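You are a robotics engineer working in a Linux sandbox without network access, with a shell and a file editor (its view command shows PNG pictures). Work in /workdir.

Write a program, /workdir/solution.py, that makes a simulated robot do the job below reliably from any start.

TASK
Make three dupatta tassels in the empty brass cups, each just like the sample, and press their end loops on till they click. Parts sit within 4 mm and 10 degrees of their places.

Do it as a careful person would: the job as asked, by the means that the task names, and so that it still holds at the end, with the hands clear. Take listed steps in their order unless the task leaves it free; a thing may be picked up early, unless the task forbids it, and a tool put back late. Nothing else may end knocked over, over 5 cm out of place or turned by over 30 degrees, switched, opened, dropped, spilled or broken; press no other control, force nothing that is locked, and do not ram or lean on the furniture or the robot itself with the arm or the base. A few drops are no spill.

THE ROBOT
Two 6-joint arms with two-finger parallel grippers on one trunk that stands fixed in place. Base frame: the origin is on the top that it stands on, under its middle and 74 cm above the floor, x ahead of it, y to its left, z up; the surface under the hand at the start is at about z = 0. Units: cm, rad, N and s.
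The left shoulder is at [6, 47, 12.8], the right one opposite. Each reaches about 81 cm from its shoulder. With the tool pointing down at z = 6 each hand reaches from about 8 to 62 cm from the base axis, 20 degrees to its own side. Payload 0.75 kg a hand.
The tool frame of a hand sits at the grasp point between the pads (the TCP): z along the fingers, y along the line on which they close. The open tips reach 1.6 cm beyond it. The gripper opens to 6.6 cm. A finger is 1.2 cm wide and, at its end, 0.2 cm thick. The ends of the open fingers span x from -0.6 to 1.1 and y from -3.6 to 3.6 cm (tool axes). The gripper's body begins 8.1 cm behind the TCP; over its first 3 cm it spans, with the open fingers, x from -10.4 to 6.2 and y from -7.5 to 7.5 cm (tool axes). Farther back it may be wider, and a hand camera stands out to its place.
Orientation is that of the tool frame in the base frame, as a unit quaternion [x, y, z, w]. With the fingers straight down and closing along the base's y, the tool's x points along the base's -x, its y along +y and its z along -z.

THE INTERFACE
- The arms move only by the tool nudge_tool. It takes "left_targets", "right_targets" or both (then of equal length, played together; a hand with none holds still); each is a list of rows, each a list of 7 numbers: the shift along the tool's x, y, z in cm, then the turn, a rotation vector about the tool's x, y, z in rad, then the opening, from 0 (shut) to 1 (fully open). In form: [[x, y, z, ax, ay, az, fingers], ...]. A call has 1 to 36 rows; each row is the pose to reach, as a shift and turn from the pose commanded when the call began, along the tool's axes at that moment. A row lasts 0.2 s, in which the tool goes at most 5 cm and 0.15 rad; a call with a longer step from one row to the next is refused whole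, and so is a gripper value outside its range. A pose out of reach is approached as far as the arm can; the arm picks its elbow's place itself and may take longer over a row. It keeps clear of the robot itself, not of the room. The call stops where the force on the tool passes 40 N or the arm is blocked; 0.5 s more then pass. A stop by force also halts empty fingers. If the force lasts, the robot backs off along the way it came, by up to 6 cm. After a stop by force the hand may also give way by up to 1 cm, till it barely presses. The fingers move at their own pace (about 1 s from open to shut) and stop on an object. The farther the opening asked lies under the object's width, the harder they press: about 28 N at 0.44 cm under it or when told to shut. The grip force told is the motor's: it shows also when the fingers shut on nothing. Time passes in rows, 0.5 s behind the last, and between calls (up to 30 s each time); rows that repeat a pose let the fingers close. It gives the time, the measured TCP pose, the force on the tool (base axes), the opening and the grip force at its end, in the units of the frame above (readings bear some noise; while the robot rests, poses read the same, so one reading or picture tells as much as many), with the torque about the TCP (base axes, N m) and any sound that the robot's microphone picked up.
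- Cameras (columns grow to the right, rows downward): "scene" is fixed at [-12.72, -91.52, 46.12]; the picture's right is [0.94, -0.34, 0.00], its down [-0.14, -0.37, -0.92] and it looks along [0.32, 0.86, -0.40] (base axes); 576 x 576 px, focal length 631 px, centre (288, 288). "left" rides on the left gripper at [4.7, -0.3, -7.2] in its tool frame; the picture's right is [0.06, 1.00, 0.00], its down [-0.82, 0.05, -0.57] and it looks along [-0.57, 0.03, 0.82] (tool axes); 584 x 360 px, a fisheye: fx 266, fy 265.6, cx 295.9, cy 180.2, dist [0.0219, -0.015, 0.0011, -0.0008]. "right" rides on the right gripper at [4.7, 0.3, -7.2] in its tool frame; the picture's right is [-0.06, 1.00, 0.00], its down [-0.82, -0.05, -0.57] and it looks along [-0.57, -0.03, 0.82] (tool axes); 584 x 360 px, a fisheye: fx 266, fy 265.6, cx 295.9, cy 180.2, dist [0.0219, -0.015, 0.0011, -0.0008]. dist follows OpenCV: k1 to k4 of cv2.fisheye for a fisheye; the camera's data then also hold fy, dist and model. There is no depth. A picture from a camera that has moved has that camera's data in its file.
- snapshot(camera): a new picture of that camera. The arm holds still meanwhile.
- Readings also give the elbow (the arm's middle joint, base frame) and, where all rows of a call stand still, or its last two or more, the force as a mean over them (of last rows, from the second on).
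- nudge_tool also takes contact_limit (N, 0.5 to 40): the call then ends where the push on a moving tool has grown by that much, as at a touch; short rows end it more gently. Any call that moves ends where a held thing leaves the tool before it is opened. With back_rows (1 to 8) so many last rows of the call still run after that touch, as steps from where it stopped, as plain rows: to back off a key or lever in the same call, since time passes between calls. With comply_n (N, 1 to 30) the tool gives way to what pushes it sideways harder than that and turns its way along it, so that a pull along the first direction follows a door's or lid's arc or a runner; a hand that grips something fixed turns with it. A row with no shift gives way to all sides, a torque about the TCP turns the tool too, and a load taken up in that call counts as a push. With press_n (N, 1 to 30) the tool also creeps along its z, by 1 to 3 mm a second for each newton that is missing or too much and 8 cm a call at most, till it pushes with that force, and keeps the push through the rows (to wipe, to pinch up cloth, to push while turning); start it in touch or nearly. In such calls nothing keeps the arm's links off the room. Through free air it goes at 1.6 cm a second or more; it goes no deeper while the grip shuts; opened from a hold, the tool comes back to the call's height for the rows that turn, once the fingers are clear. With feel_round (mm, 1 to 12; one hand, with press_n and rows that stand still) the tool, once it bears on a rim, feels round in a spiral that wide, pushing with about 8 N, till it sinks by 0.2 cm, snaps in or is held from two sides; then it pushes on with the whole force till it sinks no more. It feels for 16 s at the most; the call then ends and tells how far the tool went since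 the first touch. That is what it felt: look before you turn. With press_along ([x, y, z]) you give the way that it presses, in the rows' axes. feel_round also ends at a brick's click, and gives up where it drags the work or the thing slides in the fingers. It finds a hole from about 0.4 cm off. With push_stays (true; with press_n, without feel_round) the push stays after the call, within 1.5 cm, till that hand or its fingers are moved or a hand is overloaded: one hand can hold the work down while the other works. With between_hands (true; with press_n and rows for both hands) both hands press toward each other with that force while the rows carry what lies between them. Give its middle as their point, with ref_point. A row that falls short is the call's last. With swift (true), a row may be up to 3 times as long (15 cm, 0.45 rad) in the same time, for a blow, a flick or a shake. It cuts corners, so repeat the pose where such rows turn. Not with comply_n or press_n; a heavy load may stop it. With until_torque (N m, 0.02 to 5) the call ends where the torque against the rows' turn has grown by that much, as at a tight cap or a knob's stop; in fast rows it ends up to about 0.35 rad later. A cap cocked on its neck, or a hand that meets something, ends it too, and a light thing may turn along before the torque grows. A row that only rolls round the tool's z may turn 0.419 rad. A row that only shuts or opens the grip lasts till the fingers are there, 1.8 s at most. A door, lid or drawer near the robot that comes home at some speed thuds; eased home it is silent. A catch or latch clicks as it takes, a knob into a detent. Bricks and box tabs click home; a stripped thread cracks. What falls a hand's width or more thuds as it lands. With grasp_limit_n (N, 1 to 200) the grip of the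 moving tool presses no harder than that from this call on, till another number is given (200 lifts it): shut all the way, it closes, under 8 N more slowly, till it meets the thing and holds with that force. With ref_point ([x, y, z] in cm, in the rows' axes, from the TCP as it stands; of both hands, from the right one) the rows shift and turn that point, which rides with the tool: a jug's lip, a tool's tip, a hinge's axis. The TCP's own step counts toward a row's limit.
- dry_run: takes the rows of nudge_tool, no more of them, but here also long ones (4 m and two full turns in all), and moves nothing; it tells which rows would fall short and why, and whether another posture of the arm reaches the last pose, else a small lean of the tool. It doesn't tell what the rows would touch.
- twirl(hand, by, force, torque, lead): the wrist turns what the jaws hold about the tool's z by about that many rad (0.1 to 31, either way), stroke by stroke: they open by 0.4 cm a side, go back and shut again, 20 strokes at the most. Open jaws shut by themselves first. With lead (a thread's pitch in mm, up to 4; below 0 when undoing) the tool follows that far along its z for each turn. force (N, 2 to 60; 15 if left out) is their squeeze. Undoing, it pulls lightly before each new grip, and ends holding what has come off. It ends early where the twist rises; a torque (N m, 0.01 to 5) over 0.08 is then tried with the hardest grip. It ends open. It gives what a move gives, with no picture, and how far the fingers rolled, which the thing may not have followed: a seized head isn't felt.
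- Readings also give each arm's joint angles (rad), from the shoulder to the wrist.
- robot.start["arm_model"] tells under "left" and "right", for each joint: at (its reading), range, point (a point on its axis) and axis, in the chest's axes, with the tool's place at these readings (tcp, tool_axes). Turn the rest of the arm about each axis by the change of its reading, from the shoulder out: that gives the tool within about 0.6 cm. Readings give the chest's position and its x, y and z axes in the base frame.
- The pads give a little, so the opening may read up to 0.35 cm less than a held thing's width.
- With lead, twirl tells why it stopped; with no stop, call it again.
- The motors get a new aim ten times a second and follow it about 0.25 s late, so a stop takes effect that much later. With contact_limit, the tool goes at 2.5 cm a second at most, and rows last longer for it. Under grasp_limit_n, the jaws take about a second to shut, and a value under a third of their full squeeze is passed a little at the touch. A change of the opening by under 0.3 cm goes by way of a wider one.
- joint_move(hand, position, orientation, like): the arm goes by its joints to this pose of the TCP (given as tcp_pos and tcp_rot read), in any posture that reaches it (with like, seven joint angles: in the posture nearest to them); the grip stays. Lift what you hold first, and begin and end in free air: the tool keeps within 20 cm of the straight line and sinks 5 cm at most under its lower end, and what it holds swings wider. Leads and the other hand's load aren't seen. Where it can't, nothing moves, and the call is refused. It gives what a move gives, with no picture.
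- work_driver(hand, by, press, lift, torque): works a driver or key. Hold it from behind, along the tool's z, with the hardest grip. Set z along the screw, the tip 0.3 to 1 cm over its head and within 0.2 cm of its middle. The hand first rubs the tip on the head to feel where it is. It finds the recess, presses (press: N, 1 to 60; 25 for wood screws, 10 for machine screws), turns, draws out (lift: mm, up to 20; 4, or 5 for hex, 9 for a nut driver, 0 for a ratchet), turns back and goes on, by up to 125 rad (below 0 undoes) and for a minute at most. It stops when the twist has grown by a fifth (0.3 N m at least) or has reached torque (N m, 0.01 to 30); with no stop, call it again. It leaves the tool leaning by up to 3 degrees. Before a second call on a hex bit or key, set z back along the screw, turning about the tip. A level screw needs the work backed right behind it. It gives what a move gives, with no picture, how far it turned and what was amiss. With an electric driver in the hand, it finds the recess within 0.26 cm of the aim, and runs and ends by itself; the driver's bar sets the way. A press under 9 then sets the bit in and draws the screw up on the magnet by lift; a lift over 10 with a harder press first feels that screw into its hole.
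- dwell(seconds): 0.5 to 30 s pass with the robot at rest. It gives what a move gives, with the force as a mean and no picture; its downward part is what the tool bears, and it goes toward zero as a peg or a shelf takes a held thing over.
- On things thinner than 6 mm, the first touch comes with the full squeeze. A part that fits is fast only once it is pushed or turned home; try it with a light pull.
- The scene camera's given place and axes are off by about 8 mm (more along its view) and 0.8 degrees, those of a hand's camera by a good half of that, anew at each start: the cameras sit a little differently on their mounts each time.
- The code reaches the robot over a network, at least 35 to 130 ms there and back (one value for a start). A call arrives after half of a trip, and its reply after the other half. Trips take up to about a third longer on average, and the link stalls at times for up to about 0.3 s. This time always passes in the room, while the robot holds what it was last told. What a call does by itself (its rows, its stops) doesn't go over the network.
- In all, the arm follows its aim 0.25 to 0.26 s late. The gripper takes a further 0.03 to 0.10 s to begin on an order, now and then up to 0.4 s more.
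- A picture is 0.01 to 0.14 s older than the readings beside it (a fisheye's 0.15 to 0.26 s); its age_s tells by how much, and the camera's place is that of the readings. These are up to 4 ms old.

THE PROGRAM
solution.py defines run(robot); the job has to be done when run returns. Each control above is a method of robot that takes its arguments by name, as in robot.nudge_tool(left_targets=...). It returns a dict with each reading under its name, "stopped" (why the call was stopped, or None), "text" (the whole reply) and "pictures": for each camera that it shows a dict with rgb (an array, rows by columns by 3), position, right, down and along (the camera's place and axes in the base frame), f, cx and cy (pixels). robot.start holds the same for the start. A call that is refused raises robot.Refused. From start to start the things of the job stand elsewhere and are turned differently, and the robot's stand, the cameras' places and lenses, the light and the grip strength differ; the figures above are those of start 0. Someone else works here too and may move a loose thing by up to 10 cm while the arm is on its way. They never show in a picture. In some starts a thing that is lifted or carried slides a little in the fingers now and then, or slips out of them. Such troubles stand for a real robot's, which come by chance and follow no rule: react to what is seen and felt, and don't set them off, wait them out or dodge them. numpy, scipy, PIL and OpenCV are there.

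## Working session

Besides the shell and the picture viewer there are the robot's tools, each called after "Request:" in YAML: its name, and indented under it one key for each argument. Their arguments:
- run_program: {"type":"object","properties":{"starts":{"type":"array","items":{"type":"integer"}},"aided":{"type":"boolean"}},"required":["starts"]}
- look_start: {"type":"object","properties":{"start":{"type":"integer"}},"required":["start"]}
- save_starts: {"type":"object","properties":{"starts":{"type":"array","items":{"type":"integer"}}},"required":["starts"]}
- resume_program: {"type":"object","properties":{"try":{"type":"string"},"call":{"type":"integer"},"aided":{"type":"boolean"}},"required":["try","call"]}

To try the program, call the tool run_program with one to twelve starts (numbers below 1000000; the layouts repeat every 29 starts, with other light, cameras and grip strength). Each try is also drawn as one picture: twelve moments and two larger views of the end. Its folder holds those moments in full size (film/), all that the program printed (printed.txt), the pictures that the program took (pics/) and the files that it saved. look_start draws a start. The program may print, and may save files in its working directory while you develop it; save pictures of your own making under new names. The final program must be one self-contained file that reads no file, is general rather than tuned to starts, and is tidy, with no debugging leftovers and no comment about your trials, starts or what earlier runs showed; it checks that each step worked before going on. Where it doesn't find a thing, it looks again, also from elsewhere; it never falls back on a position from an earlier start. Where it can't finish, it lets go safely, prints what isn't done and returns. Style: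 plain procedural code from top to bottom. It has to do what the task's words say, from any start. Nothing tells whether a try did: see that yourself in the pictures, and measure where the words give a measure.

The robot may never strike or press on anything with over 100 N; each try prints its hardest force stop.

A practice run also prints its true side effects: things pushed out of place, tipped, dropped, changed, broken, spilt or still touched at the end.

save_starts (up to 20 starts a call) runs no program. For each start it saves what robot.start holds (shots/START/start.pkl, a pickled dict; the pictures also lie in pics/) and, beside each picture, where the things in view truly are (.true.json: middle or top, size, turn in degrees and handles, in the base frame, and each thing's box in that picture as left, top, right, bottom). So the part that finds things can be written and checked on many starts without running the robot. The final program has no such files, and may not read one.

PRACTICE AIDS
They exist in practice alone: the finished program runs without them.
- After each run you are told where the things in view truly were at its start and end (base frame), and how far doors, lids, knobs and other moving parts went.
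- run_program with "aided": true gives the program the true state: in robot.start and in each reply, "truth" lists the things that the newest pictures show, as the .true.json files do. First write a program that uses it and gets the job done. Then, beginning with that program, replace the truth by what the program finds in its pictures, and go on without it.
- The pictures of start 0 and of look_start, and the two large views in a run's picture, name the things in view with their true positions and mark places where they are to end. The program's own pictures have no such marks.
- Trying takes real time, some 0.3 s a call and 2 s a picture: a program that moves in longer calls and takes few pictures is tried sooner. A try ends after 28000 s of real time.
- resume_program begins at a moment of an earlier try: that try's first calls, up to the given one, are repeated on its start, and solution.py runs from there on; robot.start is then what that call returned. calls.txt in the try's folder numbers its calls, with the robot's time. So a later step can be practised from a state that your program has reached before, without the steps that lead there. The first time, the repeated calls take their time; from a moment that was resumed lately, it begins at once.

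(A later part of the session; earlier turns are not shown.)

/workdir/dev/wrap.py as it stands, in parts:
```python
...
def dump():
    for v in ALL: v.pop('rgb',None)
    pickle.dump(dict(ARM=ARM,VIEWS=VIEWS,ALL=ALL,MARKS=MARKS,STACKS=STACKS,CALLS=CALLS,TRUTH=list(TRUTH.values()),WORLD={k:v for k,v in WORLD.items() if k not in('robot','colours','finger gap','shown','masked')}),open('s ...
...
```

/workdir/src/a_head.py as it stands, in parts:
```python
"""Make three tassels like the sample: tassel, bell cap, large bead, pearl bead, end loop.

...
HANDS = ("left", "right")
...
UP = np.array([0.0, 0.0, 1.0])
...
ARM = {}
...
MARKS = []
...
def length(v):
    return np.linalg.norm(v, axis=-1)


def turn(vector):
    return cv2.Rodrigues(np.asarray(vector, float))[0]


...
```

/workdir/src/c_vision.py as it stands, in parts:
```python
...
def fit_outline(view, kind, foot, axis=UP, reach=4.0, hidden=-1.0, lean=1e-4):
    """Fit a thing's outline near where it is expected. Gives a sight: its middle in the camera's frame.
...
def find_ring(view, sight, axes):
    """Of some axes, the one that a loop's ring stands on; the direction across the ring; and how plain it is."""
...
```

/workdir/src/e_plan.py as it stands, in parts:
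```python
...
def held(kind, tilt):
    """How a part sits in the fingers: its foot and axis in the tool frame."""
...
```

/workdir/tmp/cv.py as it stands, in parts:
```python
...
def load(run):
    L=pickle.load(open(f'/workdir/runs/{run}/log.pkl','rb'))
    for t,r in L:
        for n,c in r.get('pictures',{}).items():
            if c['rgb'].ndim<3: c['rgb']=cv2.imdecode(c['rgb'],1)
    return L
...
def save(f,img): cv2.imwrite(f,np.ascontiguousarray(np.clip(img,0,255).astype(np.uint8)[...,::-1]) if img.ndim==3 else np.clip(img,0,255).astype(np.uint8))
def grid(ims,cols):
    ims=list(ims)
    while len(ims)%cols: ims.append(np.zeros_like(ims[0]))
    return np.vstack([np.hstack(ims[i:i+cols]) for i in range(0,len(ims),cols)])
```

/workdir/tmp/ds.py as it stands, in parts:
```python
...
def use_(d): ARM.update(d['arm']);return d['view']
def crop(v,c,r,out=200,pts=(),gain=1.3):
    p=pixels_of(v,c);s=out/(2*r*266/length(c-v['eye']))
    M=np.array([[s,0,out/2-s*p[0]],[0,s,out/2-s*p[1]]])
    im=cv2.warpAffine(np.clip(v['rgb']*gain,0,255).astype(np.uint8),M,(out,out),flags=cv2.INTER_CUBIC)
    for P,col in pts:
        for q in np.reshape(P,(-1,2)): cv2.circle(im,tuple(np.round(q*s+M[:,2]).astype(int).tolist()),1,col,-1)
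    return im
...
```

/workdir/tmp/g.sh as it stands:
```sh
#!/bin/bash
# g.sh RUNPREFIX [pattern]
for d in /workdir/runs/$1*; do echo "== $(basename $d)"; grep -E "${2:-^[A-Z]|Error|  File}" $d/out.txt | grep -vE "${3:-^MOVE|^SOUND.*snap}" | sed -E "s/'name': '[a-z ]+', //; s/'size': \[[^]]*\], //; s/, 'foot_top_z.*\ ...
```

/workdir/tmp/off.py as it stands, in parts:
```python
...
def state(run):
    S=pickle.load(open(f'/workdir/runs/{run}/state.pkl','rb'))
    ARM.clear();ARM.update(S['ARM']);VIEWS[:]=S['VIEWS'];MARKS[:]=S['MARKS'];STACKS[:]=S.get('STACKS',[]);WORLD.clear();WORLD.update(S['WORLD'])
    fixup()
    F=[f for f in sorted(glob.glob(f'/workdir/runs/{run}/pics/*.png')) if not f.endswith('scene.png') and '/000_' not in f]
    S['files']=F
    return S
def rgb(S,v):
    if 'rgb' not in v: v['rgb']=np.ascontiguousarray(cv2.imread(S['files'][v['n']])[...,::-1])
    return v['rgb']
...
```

```bash
cd /workdir; cat tmp/ds.py tmp/r2.py; W=230 tmp/g.sh 017_start12 '^[A-Z]|candidates|rest|Error' | head -40
```

```text
# dataset of close views of parts with truth: list of (run, view, kind, foot, tilt, held)
from off import *
def dataset(runs,kinds,far=22):
    out=[]
    for run in runs:
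        S=state(run);tc={h:ARM[h]['table colour'] for h in HANDS}
        T0=[t for c in S['CALLS'][:50] for t in c[2].get('truth',[])]
        P=[];G=[]
        for m in S['MARKS']:
            if 'count' in m:
                X=np.array([t['centre'][:2] for t in T0 if t['name']==NAME[m['kind']]]+[[99,99]]);d=X-m['foot'][:2];k=length(d).argmin()
                if length(d[k])<2.2: P.append(m['foot'][:2]);G.append(d[k])
        P=np.c_[P,np.ones(len(P))];A=np.linalg.lstsq(P,np.array(G),rcond=None)[0]
        for v in S['ALL'][23:]:
            for t in S['CALLS'][v['call']-1][2].get('truth',[]):
                kind={b:a for a,b in NAME.items()}.get(t['name'])
                if kind in kinds:
                    c=np.array(t['centre']);c[:2]-=np.r_[c[:2],1]@A
                    if length(c-v['eye'])<far and in_sight(v,pixels_of(v,c),20) and not behind_fingers({**v,'rgb':np.zeros((360,584,3))},pixels_of(v,c)[None],0)[0] if (rgb(S,v) is not None) else 0:
                        held_=length(c-v['tcp'])<(6 if kind=='tassel' else 2) and v['width']<HOLD[kind][2]+.3
                        out.append(dict(run=run,view=v,kind=kind,foot=c-UP*TALL[kind]/2,tilt=t['tilt'],yaw=t['yaw'],held=held_,arm={h:dict(ARM[h]) for h in HANDS}))
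            if not any(o['view'] is v for o in out): v.pop('rgb',None)
    return out
def use_(d): ARM.update(d['arm']);return d['view']
def crop(v,c,r,out=200,pts=(),gain=1.3):
    p=pixels_of(v,c);s=out/(2*r*266/length(c-v['eye']))
    M=np.array([[s,0,out/2-s*p[0]],[0,s,out/2-s*p[1]]])
    im=cv2.warpAffine(np.clip(v['rgb']*gain,0,255).astype(np.uint8),M,(out,out),flags=cv2.INTER_CUBIC)
    for P,col in pts:
        for q in np.reshape(P,(-1,2)): cv2.circle(im,tuple(np.round(q*s+M[:,2]).astype(int).tolist()),1,col,-1)
    return im
if __name__=='__main__':
    D=dataset([f'010_start{s}' for s in (0,2,5,7,15,22)],('pearl','bead','cap','loop'),16)
    from collections import Counter
    print(Counter((d['kind'],d['held']) for d in D))
    for k in('pearl','bead','cap','loop'): pickle.dump([d for d in D if d['kind']==k],open(f'/workdir/tmp/ds_{k}.pkl','wb'))
from ds import *
rng=np.random.default_rng(0)
for kind in('cap','bead','pearl','loop'):
    D=pickle.load(open(f'/workdir/tmp/ds_{kind}.pkl','rb'));D=[d for d in D if d['held'] and d['foot'][2]>1.5 and not 8<d['foot'][2]<14.8]
    R=[];t=time.process_time()
    for d in D:
        v=use_(d)
        for k in range(2):
            a0=turn(level(rng.uniform(0,7))*.4*k)@UP
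            s=fit_pose(v,kind,d['foot']+UP*middle_of(kind)+k*.2*level(rng.uniform(0,7)),a0)
            if s: R.append([k,np.degrees(np.arccos((v['axes']@s['axis'])[2]))-d['tilt'],s['match']])
    R=np.array(R)
    for k in(0,1): print(kind,k,len(D),(R[:,0]==k).sum(),np.percentile(abs(R[R[:,0]==k,1]),[50,90,100]),np.percentile(R[R[:,0]==k,2],[0,10,50]),round((time.process_time()-t)/len(R),2))
== 017_start12
DROP tassel [12. 18. 0.] 10.2 call 66 pic 27
 candidates tassel [(0.58, [12.19, 18.58, 1.18])), (0.67, [12.25, 18.44, 1.18]))]
 rest 0.7 3
EXAMINED tassel [12.25 18.44 1.18] ([12.07, 18.52, 1.18]), [-0.96, 0.26, -0.07])) {'centre': [9.6, 19.4, 1.0], 'yaw': -112.0, 'tilt': 94} call 77 pic 31
STAND UP tassel [12.07 18.52 -2.07] [-0.96 0.26 -0.07] left tilt -28 heading 165 lean 9 room 4.6 call 77 pic 31
ASIDE tassel [18. 9. 3.37] left lean 7 fingers [ 0.64 -0.58 -0.5 ] call 89 pic 35
 rest 0.77 3
EXAMINED tassel [18. 9. 3.25] ([17.72, 8.94, 3.25]), [0., 0., 1.])) {'centre': [18.3, 9.3, 6.4], 'yaw': 104.0, 'tilt': 0} call 102 pic 39
MENDED tassel 188.5 call 102 pic 39
SOUND 116 thud
DROP loop [ 12. -21. 0.] 12.9 call 117 pic 43
 candidates loop [(0.57, [17.87, -2.58, 0.65])), (0.7, [46.94, 7.66, 0.63]))]
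 rest 0.61 3
EXAMINED loop [46.94 7.66 0.63] ([46.3 , 7.87, 0.63]), [ 0. , -1. , -0.03])) {'centre': [43.8, 1.7, 1.3], 'yaw': 83.0, 'tilt': 0} call 129 pic 47
STAND UP loop [46.3 7.87 -0.02] [ 0. -1. -0.03] left tilt 0 heading -90 lean 35 room 1.0 call 129 pic 47
TROUBLE a loop is not where it was call 131 pic 48
 candidates loop [(0.55, [17.92, -2.95, 0.63]))]
 rest 0.79 3
EXAMINED loop [17.92 -2.95 0.63] ([17.63, -2.93, 0.63]), [-0.38, -0.92, -0.03])) {'centre': [18.3, -3.1, 0.5], 'yaw': 162.0, 'tilt': 108} call 143 pic 52
STAND UP loop [17.63 -2.93 -0.02] [-0.38 -0.92 -0.03] left tilt -15 heading -112 lean 20 room 4.4 call 143 pic 52
TURNED loop 13 | T-e [0.82 0.19 0.36] tilt 106 call 155 pic 56
ASIDE loop [15. 0. 0.9] left lean 41 fingers [-0.74 -0.14 -0.66] call 155 pic 56
 rest 0.85 3
EXAMINED loop [15. 0. 0.65] ([13.2 , 0.63, 0.63]), [-0.87, -0.5 , -0.03])) {'centre': [13.4, 0.5, 0.6], 'yaw': 115.0, 'tilt': 91} call 168 pic 60
STAND UP loop [13.2 0.63 -0.02] [-0.87 -0.5 -0.03] left tilt 15 heading -150 lean 50 room 1.4 call 168 pic 60
ASIDE loop [21. -3. 0.87] left lean 58 fingers [ 0.72 0.22 -0.66] call 179 pic 64
 rest 0.84 3
EXAMINED loop [21. -3. 0.65] ([21.91, -2.37, 0.63]), [ 0.99, 0.13, -0.03])) {'centre': [23.3, -1.8, 0.6], 'yaw': -72.0, 'tilt': 101} call 195 pic 68
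STAND UP loop [21.91 -2.37 -0.02] [ 0.99 0.13 -0.03] right tilt -28 heading 7 lean 7 room 1.1 call 195 pic 68
ASIDE loop [15. -9. 0.79] right lean 16 fingers [-0.22 0.72 -0.66] call 209 pic 72
 rest 0.85 3
EXAMINED loop [15. -9. 0.65] ([15.24, -9.37, 0.65]), [0., 0., 1.])) {'centre': [16.1, -9.0, 1.3], 'yaw': 7.0, 'tilt': 0} call 223 pic 76
SOUND 235 thud
DROP cap [ 12. -18. 0.] 12.1 call 236 pic 80
 candidates cap [(0.92, [ 17.85, -23.43, 0.92]))]
 rest 0.9 3
EXAMINED cap [ 17.85 -23.43 0.92] ([ 17.84, -23.55, 0.92]), [-0.75, -0.31, -0.59])) {'centre': [18.9, -23.1, 0.9], 'yaw': -155.0, 'tilt': 126} call 247 pic 84
STAND UP cap [ 17.84 -23.55 0.12] [-0.75 -0.31 -0.59] right tilt -40 heading -157 lean 29 room 1.8 call 247 pic 84
ASIDE cap [ 18. -15. 1.44] right lean 38 fingers [ 0.58 0.48 -0.66] call 258 pic 88
```

```bash
cd /workdir; W=230 tmp/g.sh 017_start13 '^[A-Z]|candidates|rest|Error' | head -50
```

```text
== 017_start13
DROP tassel [36. 24. 0.] 8.7 call 67 pic 27
 candidates tassel [(0.8, [36.27, 24.22, 1.18])), (0.8, [36.28, 24.21, 1.18]))]
 rest 0.76 3
EXAMINED tassel [36.28 24.21 1.18] ([36.34, 24.13, 1.18]), [-0.5 , 0.86, -0.07])) {'centre': [34.1, 27.0, 1.0], 'yaw': -157.0, 'tilt': 94} call 78 pic 31
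STAND UP tassel [36.34 24.13 -2.07] [-0.5 0.86 -0.07] left tilt -28 heading 120 lean 9 room 4.6 call 78 pic 31
ASIDE tassel [36. 24. 3.3] left lean 2 fingers [ 0.34 -0.79 -0.51] call 90 pic 35
STOPPED 91 stopped in row 1 (left hand): the held thing left the tool
TROUBLE the left hand was stopped: stopped in row 1 (left hand): the held thing left the tool call 91 pic 35
 rest 0.18 3
EXAMINED tassel [36.18 24.37 1.18] None {'centre': [34.4, 25.8, 6.4], 'yaw': -96.0, 'tilt': 0} call 100 pic 38
 candidates tassel [(0.67, [35.25, 25.45, 3.25]))]
 rest 0.85 3
EXAMINED tassel [35.25 25.45 3.25] ([35.29, 25.61, 3.25]), [0., 0., 1.])) {'centre': [34.4, 25.8, 6.4], 'yaw': -96.0, 'tilt': 0} call 108 pic 42
MENDED tassel 203.0 call 108 pic 42
DROP loop [45. -6. 0.] 9.1 call 123 pic 46
 candidates loop [(0.75, [41.93, -7.34, 0.65])), (0.43, [ 72.48, -43.22, 0.63])), (0.34, [ 75.85, -46.34, 0.63])), (0.5, [ 70.75, -37.74, 0.63])), (0.35, [ 72.69, -35.74, 0.63])), (0.33, [ 75.49, -39.32, 0.63]))]
 rest 0.91 3
EXAMINED loop [41.93 -7.34 0.65] ([41.79, -7.4 , 0.63]), [-0.87, -0.5 , -0.03])) {'centre': [40.7, -7.4, 0.6], 'yaw': -58.0, 'tilt': 91} call 134 pic 50
STAND UP loop [41.79 -7.4 -0.02] [-0.87 -0.5 -0.03] right tilt 43 heading 30 lean 15 room 2.2 call 134 pic 50
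ASIDE loop [18. -9. 0.79] right lean 15 fingers [-0.17 -0.53 -0.83] call 145 pic 54
 rest 0.83 3
EXAMINED loop [18. -9. 0.65] ([18.09, -8.82, 0.65]), [0., 0., 1.])) {'centre': [17.5, -8.6, 1.3], 'yaw': -61.0, 'tilt': 0} call 159 pic 58
MENDED loop 296.6 call 159 pic 58
SOUND 171 thud
DROP cap [21. -3. 0.] 13.0 call 172 pic 62
 candidates cap [(0.73, [11.92, -4.49, 0.8 ])), (0.89, [22.35, -2.26, 0.92])), (0.89, [ 50.03, -11.89, 0.8 ]))]
 rest 0.97 3
EXAMINED cap [ 50.03 -11.89 0.8 ] ([ 50.05, -11.91, 0.8 ]), [0., 0., 1.])) {'centre': [49.5, -11.6, 0.8], 'yaw': -57.0, 'tilt': 0} call 183 pic 66
MENDED cap 342.0 call 183 pic 66
DROP bead [21. 3. 0.] 10.4 call 197 pic 70
 candidates bead [(1.0, [17.11, -0.78, 1.15]))]
EXAMINED bead [17.11 -0.78 1.15] ([17.15, -0.82, 1.15]), [0., 0., 1.])) {'centre': [16.6, -0.7, 1.2], 'yaw': -133.0, 'tilt': 180} call 205 pic 72
MENDED bead 386.9 call 205 pic 72
DROP pearl [36. 0. 0.] 10.7 call 219 pic 76
 candidates pearl [(1.0, [33.31, -0.63, 0.8 ])), (0.85, [ 13.34, -15.9 , 0.8 ]))]
EXAMINED pearl [33.31 -0.63 0.8 ] ([33.32, -0.66, 0.96]), [0.68, 0.71, 0.2 ])) {'centre': [32.8, -0.4, 0.9], 'yaw': -173.0, 'tilt': 79} call 242 pic 84
STAND UP pearl [33.32 -0.66 0.16] [0.68 0.71 0.2 ] left tilt -15 heading 46 lean 6 room 0.2 call 242 pic 84
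ASIDE pearl [12. 6. 0.91] left lean 15 fingers [ 0.47 -0.59 -0.66] call 252 pic 88
EXAMINED pearl [12. 6. 0.8] ([12.46, 6.2 , 0.96]), [0.8 , 0.57, 0.21])) {'centre': [11.9, 6.2, 0.9], 'yaw': 121.0, 'tilt': 79} call 268 pic 92
STAND UP pearl [12.46 6.2 0.16] [0.8 0.57 0.21] left tilt -15 heading 35 lean 5 room 3.4 call 268 pic 92
ASIDE pearl [12. 6. 0.9] left lean 14 fingers [ 0.47 -0.59 -0.66] call 279 pic 96
EXAMINED pearl [12. 6. 0.8] ([12.12, 6.11, 0.8 ]), [0., 0., 1.])) {'centre': [11.5, 6.2, 0.8], 'yaw': 16.0, 'tilt': 0} call 291 pic 98
MENDED pearl 563.2 call 291 pic 98
END t 563.2 calls 291 pics 98 cpu 83
```

```bash
cd /workdir/tmp; cat > q1.py <<'E'
from off import *
np.set_printoptions(suppress=True,precision=2,linewidth=200)
for run,n in(('017_start12',43),('017_start13',62)):
    S=state(run)
    print(run,[(m['kind'],m.get('count'),m['there'],m['foot']) for m in MARKS if m['kind'] in('cap',)])
    print([ (t['name'],t['centre']) for t in S['TRUTH'] if t['name']=='bell cap'][:6])
    import glob
    for f in sorted(glob.glob(f'/workdir/runs/{run}/ck*.pkl'))[:20]:
        K=pickle.load(open(f,'rb'));print(f[-9:],[(m['there'],m['foot'][:2]) for m in K['MARKS'] if m['kind']=='cap'])
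    v=S['ALL'][n];rgb(S,v)
    print(v['eye'])
E
python3 q1.py
```

```text
017_start12 [('cap', 11, True, array([46.41,  7.14, -0.02])), ('cap', 9, True, array([57.35, -4.98, -0.01])), ('cap', 9, False, array([ 41.11, -38.65,   0.  ])), ('cap', None, False, array([ 17.71, -23.52,   0.12])), ('cap', None, True, array([ 17.91, -15.17,   0.  ]))]
[('bell cap', [42.4, -38.0, 0.8]), ('bell cap', [58.0, -4.2, 0.8]), ('bell cap', [46.9, 7.8, 0.8]), ('bell cap', [42.4, -37.9, 0.8]), ('bell cap', [42.5, -38.0, 4.2]), ('bell cap', [42.5, -38.0, 4.3])]
ck102.pkl [(True, array([46.41,  7.14])), (True, array([57.35, -4.98])), (True, array([ 41.17, -38.64]))]
ck117.pkl [(True, array([46.41,  7.14])), (True, array([57.35, -4.98])), (True, array([ 41.17, -38.64]))]
ck120.pkl [(True, array([46.41,  7.14])), (True, array([57.35, -4.98])), (True, array([ 41.17, -38.64]))]
ck129.pkl [(True, array([46.41,  7.14])), (True, array([57.35, -4.98])), (True, array([ 41.17, -38.64]))]
ck131.pkl [(True, array([46.41,  7.14])), (True, array([57.35, -4.98])), (True, array([ 41.17, -38.64]))]
ck134.pkl [(True, array([46.41,  7.14])), (True, array([57.35, -4.98])), (True, array([ 41.17, -38.64]))]
ck143.pkl [(True, array([46.41,  7.14])), (True, array([57.35, -4.98])), (True, array([ 41.17, -38.64]))]
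ck168.pkl [(True, array([46.41,  7.14])), (True, array([57.35, -4.98])), (True, array([ 41.17, -38.64]))]
ck195.pkl [(True, array([46.41,  7.14])), (True, array([57.35, -4.98])), (True, array([ 41.17, -38.64]))]
ck236.pkl [(True, array([46.41,  7.14])), (True, array([57.35, -4.98])), (False, array([ 41.11, -38.65]))]
ck239.pkl [(True, array([46.41,  7.14])), (True, array([57.35, -4.98])), (False, array([ 41.11, -38.65]))]
ck247.pkl [(True, array([46.41,  7.14])), (True, array([57.35, -4.98])), (False, array([ 41.11, -38.65])), (True, array([ 17.84, -23.55]))]
ck271.pkl [(True, array([46.41,  7.14])), (True, array([57.35, -4.98])), (False, array([ 41.11, -38.65])), (False, array([ 17.71, -23.52])), (True, array([ 17.91, -15.17]))]
ck285.pkl [(True, array([46.41,  7.14])), (True, array([57.35, -4.98])), (False, array([ 41.11, -38.65])), (False, array([ 17.71, -23.52])), (True, array([ 17.91, -15.17]))]
ck288.pkl [(True, array([46.41,  7.14])), (True, array([57.35, -4.98])), (False, array([ 41.11, -38.65])), (False, array([ 17.71, -23.52])), (True, array([ 17.91, -15.17]))]
ck293.pkl [(True, array([46.41,  7.14])), (True, array([57.35, -4.98])), (False, array([ 41.11, -38.65])), (False, array([ 17.71, -23.52])), (True, array([ 17.91, -15.17]))]
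ck315.pkl [(True, array([46.41,  7.14])), (True, array([57.35, -4.98])), (False, array([ 41.11, -38.65])), (False, array([ 17.71, -23.52])), (True, array([ 17.91, -15.17]))]
ck330.pkl [(True, array([46.41,  7.14])), (True, array([57.35, -4.98])), (False, array([ 41.11, -38.65])), (False, array([ 17.71, -23.52])), (True, array([ 17.91, -15.17]))]
ck333.pkl [(True, array([46.41,  7.14])), (True, array([57.35, -4.98])), (False, array([ 41.11, -38.65])), (False, array([ 17.71, -23.52])), (True, array([ 17.91, -15.17]))]
ck338.pkl [(True, array([46.41,  7.14])), (True, array([57.35, -4.98])), (False, array([ 41.11, -38.65])), (False, array([ 17.71, -23.52])), (True, array([ 17.91, -15.17]))]
[  9.67 -30.51  34.63]
017_start13 [('cap', 14, False, array([ 38.82, -16.25,   0.  ])), ('cap', 12, True, array([ 50.04, -11.83,  -0.02])), ('cap', 10, True, array([11.9 , -4.49, -0.03])), ('cap', None, True, array([ 50.05, -11.91,  -0.  ]))]
[('bell cap', [49.5, -11.6, 0.8]), ('bell cap', [38.2, -16.0, 0.8]), ('bell cap', [11.4, -4.4, 0.8]), ('bell cap', [38.1, -16.2, 0.8]), ('bell cap', [38.2, -16.1, 4.3]), ('bell cap', [21.2, -2.6, 11.8])]
ck108.pkl [(True, array([ 38.77, -16.26])), (True, array([ 50.04, -11.83])), (True, array([11.9 , -4.49]))]
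ck123.pkl [(True, array([ 38.77, -16.26])), (True, array([ 50.04, -11.83])), (True, array([11.9 , -4.49]))]
ck126.pkl [(True, array([ 38.77, -16.26])), (True, array([ 50.04, -11.83])), (True, array([11.9 , -4.49]))]
ck134.pkl [(True, array([ 38.77, -16.26])), (True, array([ 50.04, -11.83])), (True, array([11.9 , -4.49]))]
ck159.pkl [(True, array([ 38.77, -16.26])), (True, array([ 50.04, -11.83])), (True, array([11.9 , -4.49]))]
ck172.pkl [(False, array([ 38.82, -16.25])), (True, array([ 50.04, -11.83])), (True, array([11.9 , -4.49]))]
ck175.pkl [(False, array([ 38.82, -16.25])), (True, array([ 50.04, -11.83])), (True, array([11.9 , -4.49]))]
ck183.pkl [(False, array([ 38.82, -16.25])), (True, array([ 50.04, -11.83])), (True, array([11.9 , -4.49])), (True, array([ 50.05, -11.91]))]
ck197.pkl [(False, array([ 38.82, -16.25])), (True, array([ 50.04, -11.83])), (True, array([11.9 , -4.49])), (True, array([ 50.05, -11.91]))]
ck200.pkl [(False, array([ 38.82, -16.25])), (True, array([ 50.04, -11.83])), (True, array([11.9 , -4.49])), (True, array([ 50.05, -11.91]))]
ck205.pkl [(False, array([ 38.82, -16.25])), (True, array([ 50.04, -11.83])), (True, array([11.9 , -4.49])), (True, array([ 50.05, -11.91]))]
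ck219.pkl [(False, array([ 38.82, -16.25])), (True, array([ 50.04, -11.83])), (True, array([11.9 , -4.49])), (True, array([ 50.05, -11.91]))]
ck222.pkl [(False, array([ 38.82, -16.25])), (True, array([ 50.04, -11.83])), (True, array([11.9 , -4.49])), (True, array([ 50.05, -11.91]))]
ck242.pkl [(False, array([ 38.82, -16.25])), (True, array([ 50.04, -11.83])), (True, array([11.9 , -4.49])), (True, array([ 50.05, -11.91]))]
ck268.pkl [(False, array([ 38.82, -16.25])), (True, array([ 50.04, -11.83])), (True, array([11.9 , -4.49])), (True, array([ 50.05, -11.91]))]
ck291.pkl [(False, array([ 38.82, -16.25])), (True, array([ 50.04, -11.83])), (True, array([11.9 , -4.49])), (True, array([ 50.05, -11.91]))]
/ck67.pkl [(True, array([ 38.77, -16.26])), (True, array([ 50.04, -11.83])), (True, array([11.9 , -4.49]))]
/ck70.pkl [(True, array([ 38.77, -16.26])), (True, array([ 50.04, -11.83])), (True, array([11.9 , -4.49]))]
/ck78.pkl [(True, array([ 38.77, -16.26])), (True, array([ 50.04, -11.83])), (True, array([11.9 , -4.49]))]
/ck91.pkl [(True, array([ 38.77, -16.26])), (True, array([ 50.04, -11.83])), (True, array([11.9 , -4.49]))]
[ 16.73 -15.13  34.32]
```

```bash
cd /workdir/tmp; grep -H "TURNED" ../runs/01[0-7]*/out.txt | cut -c9-150; cat > q2.py <<'E'
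from ds import *
ims=[]
for run,n in(('016_start22',65),('017_start1',51),('017_start3',51),('017_start12',55)):
    S=state(run)
    for k in(n-1,n):
        v=S['ALL'][k];rgb(S,v);ims.append(crop(v,v['tcp']+v['tool']@[0.3,0,0.3],2.4,280))
save('/workdir/tmp/a.png',grid(ims,4))
E
rm -f a.png; python3 q2.py
```

```text
016_start22/out.txt:TURNED loop 35 | T-e [-0.24 -0.79  0.37] tilt 0 call 175 pic 67
017_start1/out.txt:TURNED loop 32 | T-e [-0.21 -0.55  0.05] tilt 13 call 147 pic 52
017_start12/out.txt:TURNED loop 13 | T-e [0.82 0.19 0.36] tilt 106 call 155 pic 56
017_start12/out.txt:TURNED bead 7 | T-e [0.74 0.13 0.28] tilt 130 call 304 pic 102
017_start3/out.txt:TURNED tassel 10 | T-e [ 0.1  0.4 -0.3] tilt 85 call 88 pic 35
017_start3/out.txt:TURNED loop 14 | T-e [-0.02  0.63 -0.12] tilt 89 call 143 pic 51
017_start3/out.txt:TURNED loop 28 | T-e [ 0.16 -0.01 -0.08] tilt 13 call 145 pic 52
017_start3/out.txt:TURNED pearl 9 | T-e [0.09 0.33 0.07] tilt 179 call 271 pic 88
017_start8/out.txt:TURNED tassel 14 | T-e [-0.12 -0.07 -0.83] tilt 87 call 88 pic 35
017_start8/out.txt:TURNED loop 14 | T-e [-0.24  0.13  0.3 ] tilt 104 call 140 pic 51
017_start8/out.txt:TURNED loop 12 | T-e [ 0.02 -0.13  0.09] tilt 40 call 171 pic 60
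017_start8/out.txt:TURNED bead 9 | T-e [-0.1   0.4   0.29] tilt 101 call 316 pic 105
017_start8/out.txt:TURNED bead 6 | T-e [0.05 0.03 0.91] tilt 144 call 318 pic 106
017_start8/out.txt:TURNED pearl 8 | T-e [ 0.01 -0.04 -0.08] tilt 5 call 363 pic 119
017_start9/out.txt:TURNED loop 14 | T-e [-0.12  0.02  0.15] tilt 41 call 146 pic 52
017_start9/out.txt:TURNED bead 13 | T-e [ 0.   -0.29  0.22] tilt 50 call 254 pic 83
```

View /workdir/tmp/a.png

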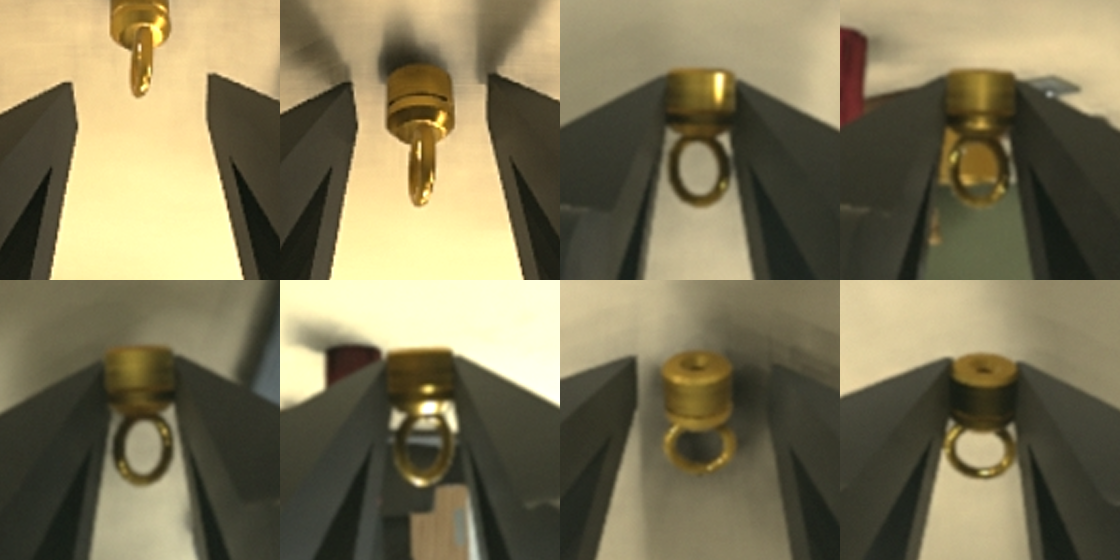

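```bash
cd /workdir/tmp; cat > q3.py <<'E'
from ds import *
import glob,os
# dataset of held loops with the true axis from truth tilt (turn about closing axis)
out=[]
for run in [os.path.basename(d) for d in sorted(glob.glob('/workdir/runs/01[0167]_*'))]:
    if not os.path.exists(f'/workdir/runs/{run}/state.pkl'): continue
    S=state(run)
    for v in S['ALL'][23:]:
        if not 1.0<v['width']<1.45: continue
        T=[t for t in S['CALLS'][v['call']-1][2].get('truth',[]) if t['name']=='end loop' and length(np.array(t['centre'])-v['tcp'])<3.5]
        if not T: continue
        rgb(S,v);out.append(dict(run=run,view=v,tilt=T[0]['tilt'],arm={h:dict(ARM[h]) for h in HANDS}))
pickle.dump(out,open('/workdir/tmp/ds_heldloop.pkl','wb'))
print(len(out))
ims=[]
for d in out:
    v=use_(d);im=crop(v,v['tcp']+v['tool']@[0.3,0,0.3],2.2,130);cv2.putText(im,f"{len(ims)} {d['tilt']}",(2,12),0,.4,(255,0,0));ims.append(im)
save('/workdir/tmp/a.png',grid(ims,10))
E
rm -f a.png; python3 q3.py
```

```text
52
```

View /workdir/tmp/a.png

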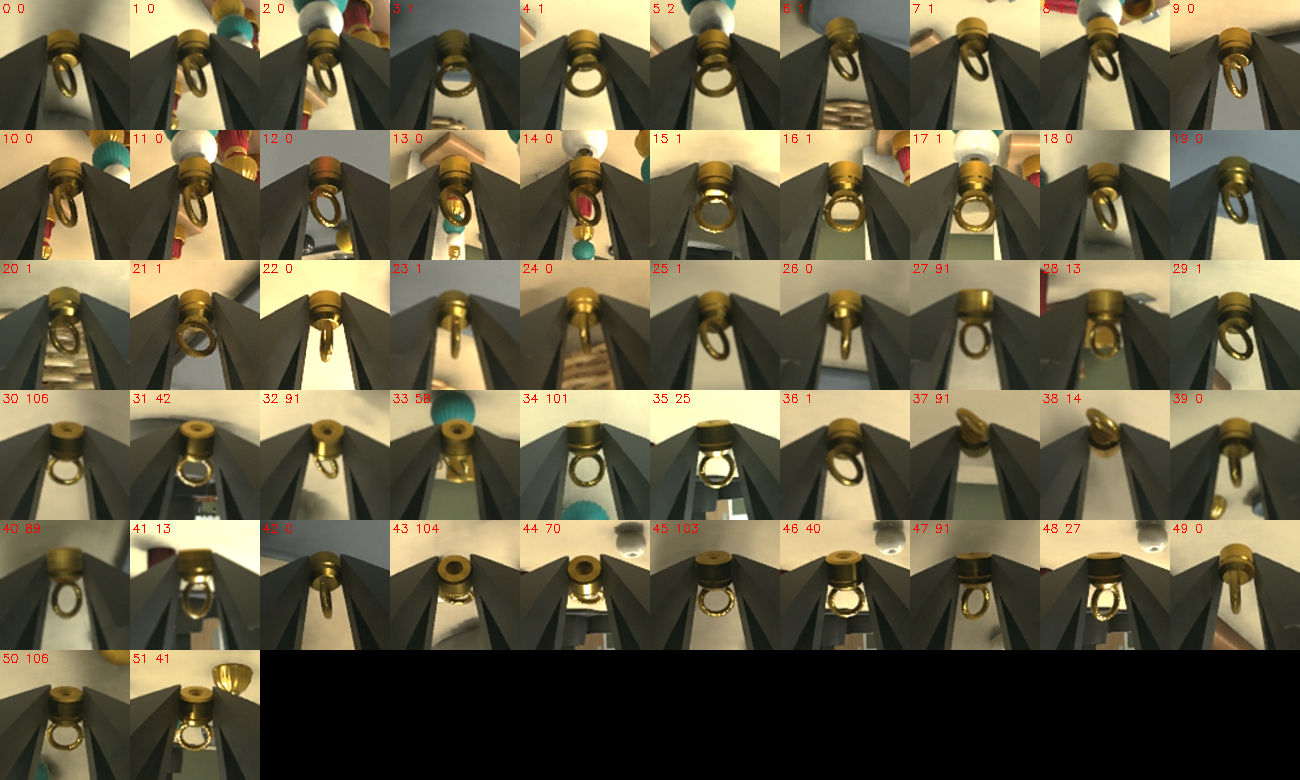

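```bash
cd /workdir/tmp; cat > q4.py <<'E'
from ds import *
np.set_printoptions(suppress=True,precision=2,linewidth=200)
D=pickle.load(open('/workdir/tmp/ds_heldloop.pkl','rb'))
for i,d in enumerate(D):
    if d['tilt']>2: continue
    v=use_(d);tilt=np.arccos(-v['tool'][2,2]);L=held('loop',tilt);mid=v['tcp']+v['tool']@(L['foot']+.65*L['axis'])
    s=f'{i:2d}'
    for a in(0,-.35,.35):
        ax=turn(v['tool'][:,1]*a)@UP
        sight=fit_outline(v,'loop',mid-.65*ax,ax,reach=16)
        cl=v['tool'][:,1]@v['axes'];angs=np.linspace(-.7,.7,29)
        sc=[];ms=[]
        for g in angs:
            new=turn(cl*g)@sight['axis']
            t=fit_outline(v,'loop',v['eye']+v['axes']@(sight['middle']-.65*new),v['axes']@new)
            ms.append(t['match'] if t else 0);sc.append(find_ring(v,t or sight,new[None])[2])
        sc=np.array(sc);ms=np.array(ms);k=(sc+ms).argmax()
        s+=f" | {np.degrees(angs[sc.argmax()]+a):4.0f} {np.degrees(angs[ms.argmax()]+a):4.0f} {np.degrees(angs[k]+a):4.0f} r {sc[14]:.2f}>{sc[k]:.2f} m {ms[14]:.2f}>{ms[k]:.2f}"
    print(s)
E
python3 q4.py
```

```text
 0 |   -3   -9   -3 r 0.91>0.94 m 1.00>1.00 |   -6  -26   -6 r 0.24>0.79 m 0.96>0.96 |   46   -9    0 r 0.51>0.93 m 0.81>1.00
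 1 |    0  -37   -3 r 0.95>0.94 m 0.96>1.00 |   -6  -32   -3 r 0.32>0.81 m 0.97>1.00 |   -3   -9    3 r -0.02>0.95 m 0.83>1.00
 2 |    0  -29    0 r 1.03>1.03 m 1.00>1.00 |   -6  -34   -6 r 0.20>0.90 m 0.94>1.00 |    0   -9    0 r 0.04>1.03 m 0.74>1.00
 3 |    0  -11    0 r 1.18>1.18 m 1.00>1.00 |   -6  -40   -6 r -0.52>1.11 m 0.84>0.88 |    0    0    0 r 0.06>1.16 m 0.79>1.00
 4 |    0   -3   -3 r 1.50>1.48 m 0.96>1.00 |   -6   -3   -6 r -0.25>1.42 m 0.86>0.91 |    0   -6    0 r 0.15>1.52 m 0.89>0.96
 5 |    9  -17    6 r 0.95>1.38 m 0.96>1.00 |   -6  -29   -6 r -0.19>1.47 m 0.84>1.00 |    6   -3    3 r -0.05>1.45 m 0.71>1.00
 6 |   -3  -26   -3 r 0.61>0.74 m 1.00>1.00 |   -3  -17   -3 r 0.09>0.71 m 0.97>1.00 |   -3  -17   -3 r -0.32>0.75 m 0.97>1.00
 7 |   -6  -26   -6 r 0.58>0.86 m 1.00>0.97 |   -6   -6   -6 r 0.08>0.87 m 0.90>1.00 |   -6   -6   -6 r -0.29>0.90 m 1.00>1.00
 8 |   -3   -9   -3 r 0.74>0.90 m 1.00>1.00 |   -3   -3   -3 r 0.09>0.89 m 0.85>1.00 |   -3   -3   -3 r -0.32>0.89 m 0.91>1.00
 9 |   -3   -3   -3 r 0.70>0.73 m 1.00>1.00 |   -3   -6   -3 r 0.13>0.67 m 0.90>1.00 |   46   -3    6 r 0.31>0.74 m 0.87>1.00
10 |   -3    0    0 r 1.15>1.15 m 1.00>1.00 |   -6    6   -3 r 0.64>1.05 m 0.79>0.95 |   46    0   11 r 0.98>1.25 m 0.90>1.00
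11 |   40   -6    3 r 1.12>1.14 m 1.00>1.00 |   -3   -6   -3 r 0.33>1.09 m 0.83>1.00 |   43   -6    6 r 0.78>1.19 m 0.80>1.00
12 |   -9   -3   -9 r 0.76>0.93 m 1.00>0.91 |   -9   -3   -9 r -0.04>0.96 m 0.75>0.96 |   -6   -3   -6 r 0.17>0.94 m 0.80>0.95
13 |   37    0   -6 r 1.18>1.34 m 0.91>0.86 |   -6    3   -6 r 0.96>1.29 m 0.80>0.82 |   37    3   -3 r 0.76>1.33 m 0.62>0.86
14 |   -6   11   -6 r 1.25>1.36 m 0.85>0.86 |   -6   14   -3 r 0.19>1.33 m 0.74>0.90 |   -6   14   -3 r 1.22>1.38 m 1.00>0.90
15 |   -6   -6   -6 r 1.43>1.57 m 1.00>1.00 |   -9  -11   -9 r -0.01>1.52 m 0.92>0.96 |   -6  -11   -6 r 0.70>1.59 m 0.82>1.00
16 |   -6  -11   -3 r 1.61>1.63 m 1.00>1.00 |   -9  -11   -9 r -0.00>1.62 m 0.88>0.96 |   29  -11   -6 r 1.44>1.64 m 0.68>1.00
17 |   -6    0   -6 r 1.43>1.60 m 1.00>0.93 |   -9   -3   -9 r -0.04>1.54 m 0.67>0.96 |   -3   -6   -3 r 0.99>1.60 m 0.89>1.00
18 |   -3  -14   -3 r 0.75>0.88 m 1.00>1.00 |   -9  -34   -9 r 0.25>0.84 m 0.95>1.00 |   -3  -11   -3 r 0.55>0.92 m 0.75>1.00
19 |   -6  -11   -6 r 0.39>0.53 m 0.96>1.00 |   -6  -23   -6 r -0.11>0.52 m 0.96>1.00 |   -3  -11   -3 r -0.13>0.63 m 0.95>0.96
20 |   40   -3   -3 r 1.23>1.26 m 1.00>1.00 |   -9  -14   -9 r 0.52>1.19 m 0.88>1.00 |   -6  -11   -6 r 0.96>1.29 m 0.80>1.00
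21 |   -6    6   -6 r 0.98>1.21 m 0.89>0.86 |   -9    6   -9 r 0.10>1.08 m 0.80>0.83 |   -3   17   -3 r 0.15>1.28 m 0.89>0.90
22 |   32  -14   -6 r 1.00>1.07 m 1.00>1.00 |   -6  -11   -6 r 0.82>1.07 m 0.92>1.00 |   34  -14    3 r 0.85>1.06 m 0.77>1.00
23 |    3  -14    3 r 0.88>0.90 m 1.00>1.00 |  -11  -37  -11 r 0.56>0.84 m 0.94>1.00 |   -6  -11   -6 r 0.71>0.87 m 1.00>1.00
24 |    9  -23    9 r 0.97>1.03 m 1.00>1.00 |   -6  -14    3 r 0.60>0.95 m 0.93>1.00 |   49  -17    9 r 0.95>1.04 m 0.90>1.00
25 |    0  -20    0 r 0.98>0.98 m 1.00>1.00 |   -3  -20   -3 r 0.08>0.92 m 1.00>0.95 |    0  -14    0 r 0.22>1.05 m 0.91>1.00
26 |   -9    3   -3 r 0.73>0.76 m 0.95>0.95 |   -9   -9   -9 r 0.53>0.75 m 0.82>1.00 |   34   -9    6 r 0.60>0.78 m 0.94>1.00
29 |   -3  -23   -3 r 1.11>1.16 m 1.00>1.00 |   -6  -29   -6 r 0.02>1.07 m 1.00>1.00 |    0   -3    0 r 0.29>1.21 m 0.95>1.00
36 |   -3  -11   -3 r 0.97>1.10 m 1.00>0.95 |   -6  -40   -6 r -0.01>1.06 m 1.00>1.00 |    0  -11    0 r -0.10>1.13 m 0.92>1.00
39 |   37  -14   -3 r 0.95>1.00 m 1.00>1.00 |   -3  -43   -3 r 0.79>0.99 m 0.88>1.00 |   43  -17   -3 r 0.88>1.01 m 0.81>1.00
42 |    0  -11    0 r 0.97>0.97 m 1.00>1.00 |   -6  -11   -6 r 0.60>0.95 m 0.86>1.00 |   49  -11    0 r 0.69>0.97 m 0.88>1.00
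49 |    6  -40    6 r 1.04>1.09 m 1.00>1.00 |   -9  -37   -0 r 0.70>0.92 m 1.00>1.00 |   29  -11   14 r 1.18>1.21 m 0.92>0.96
```

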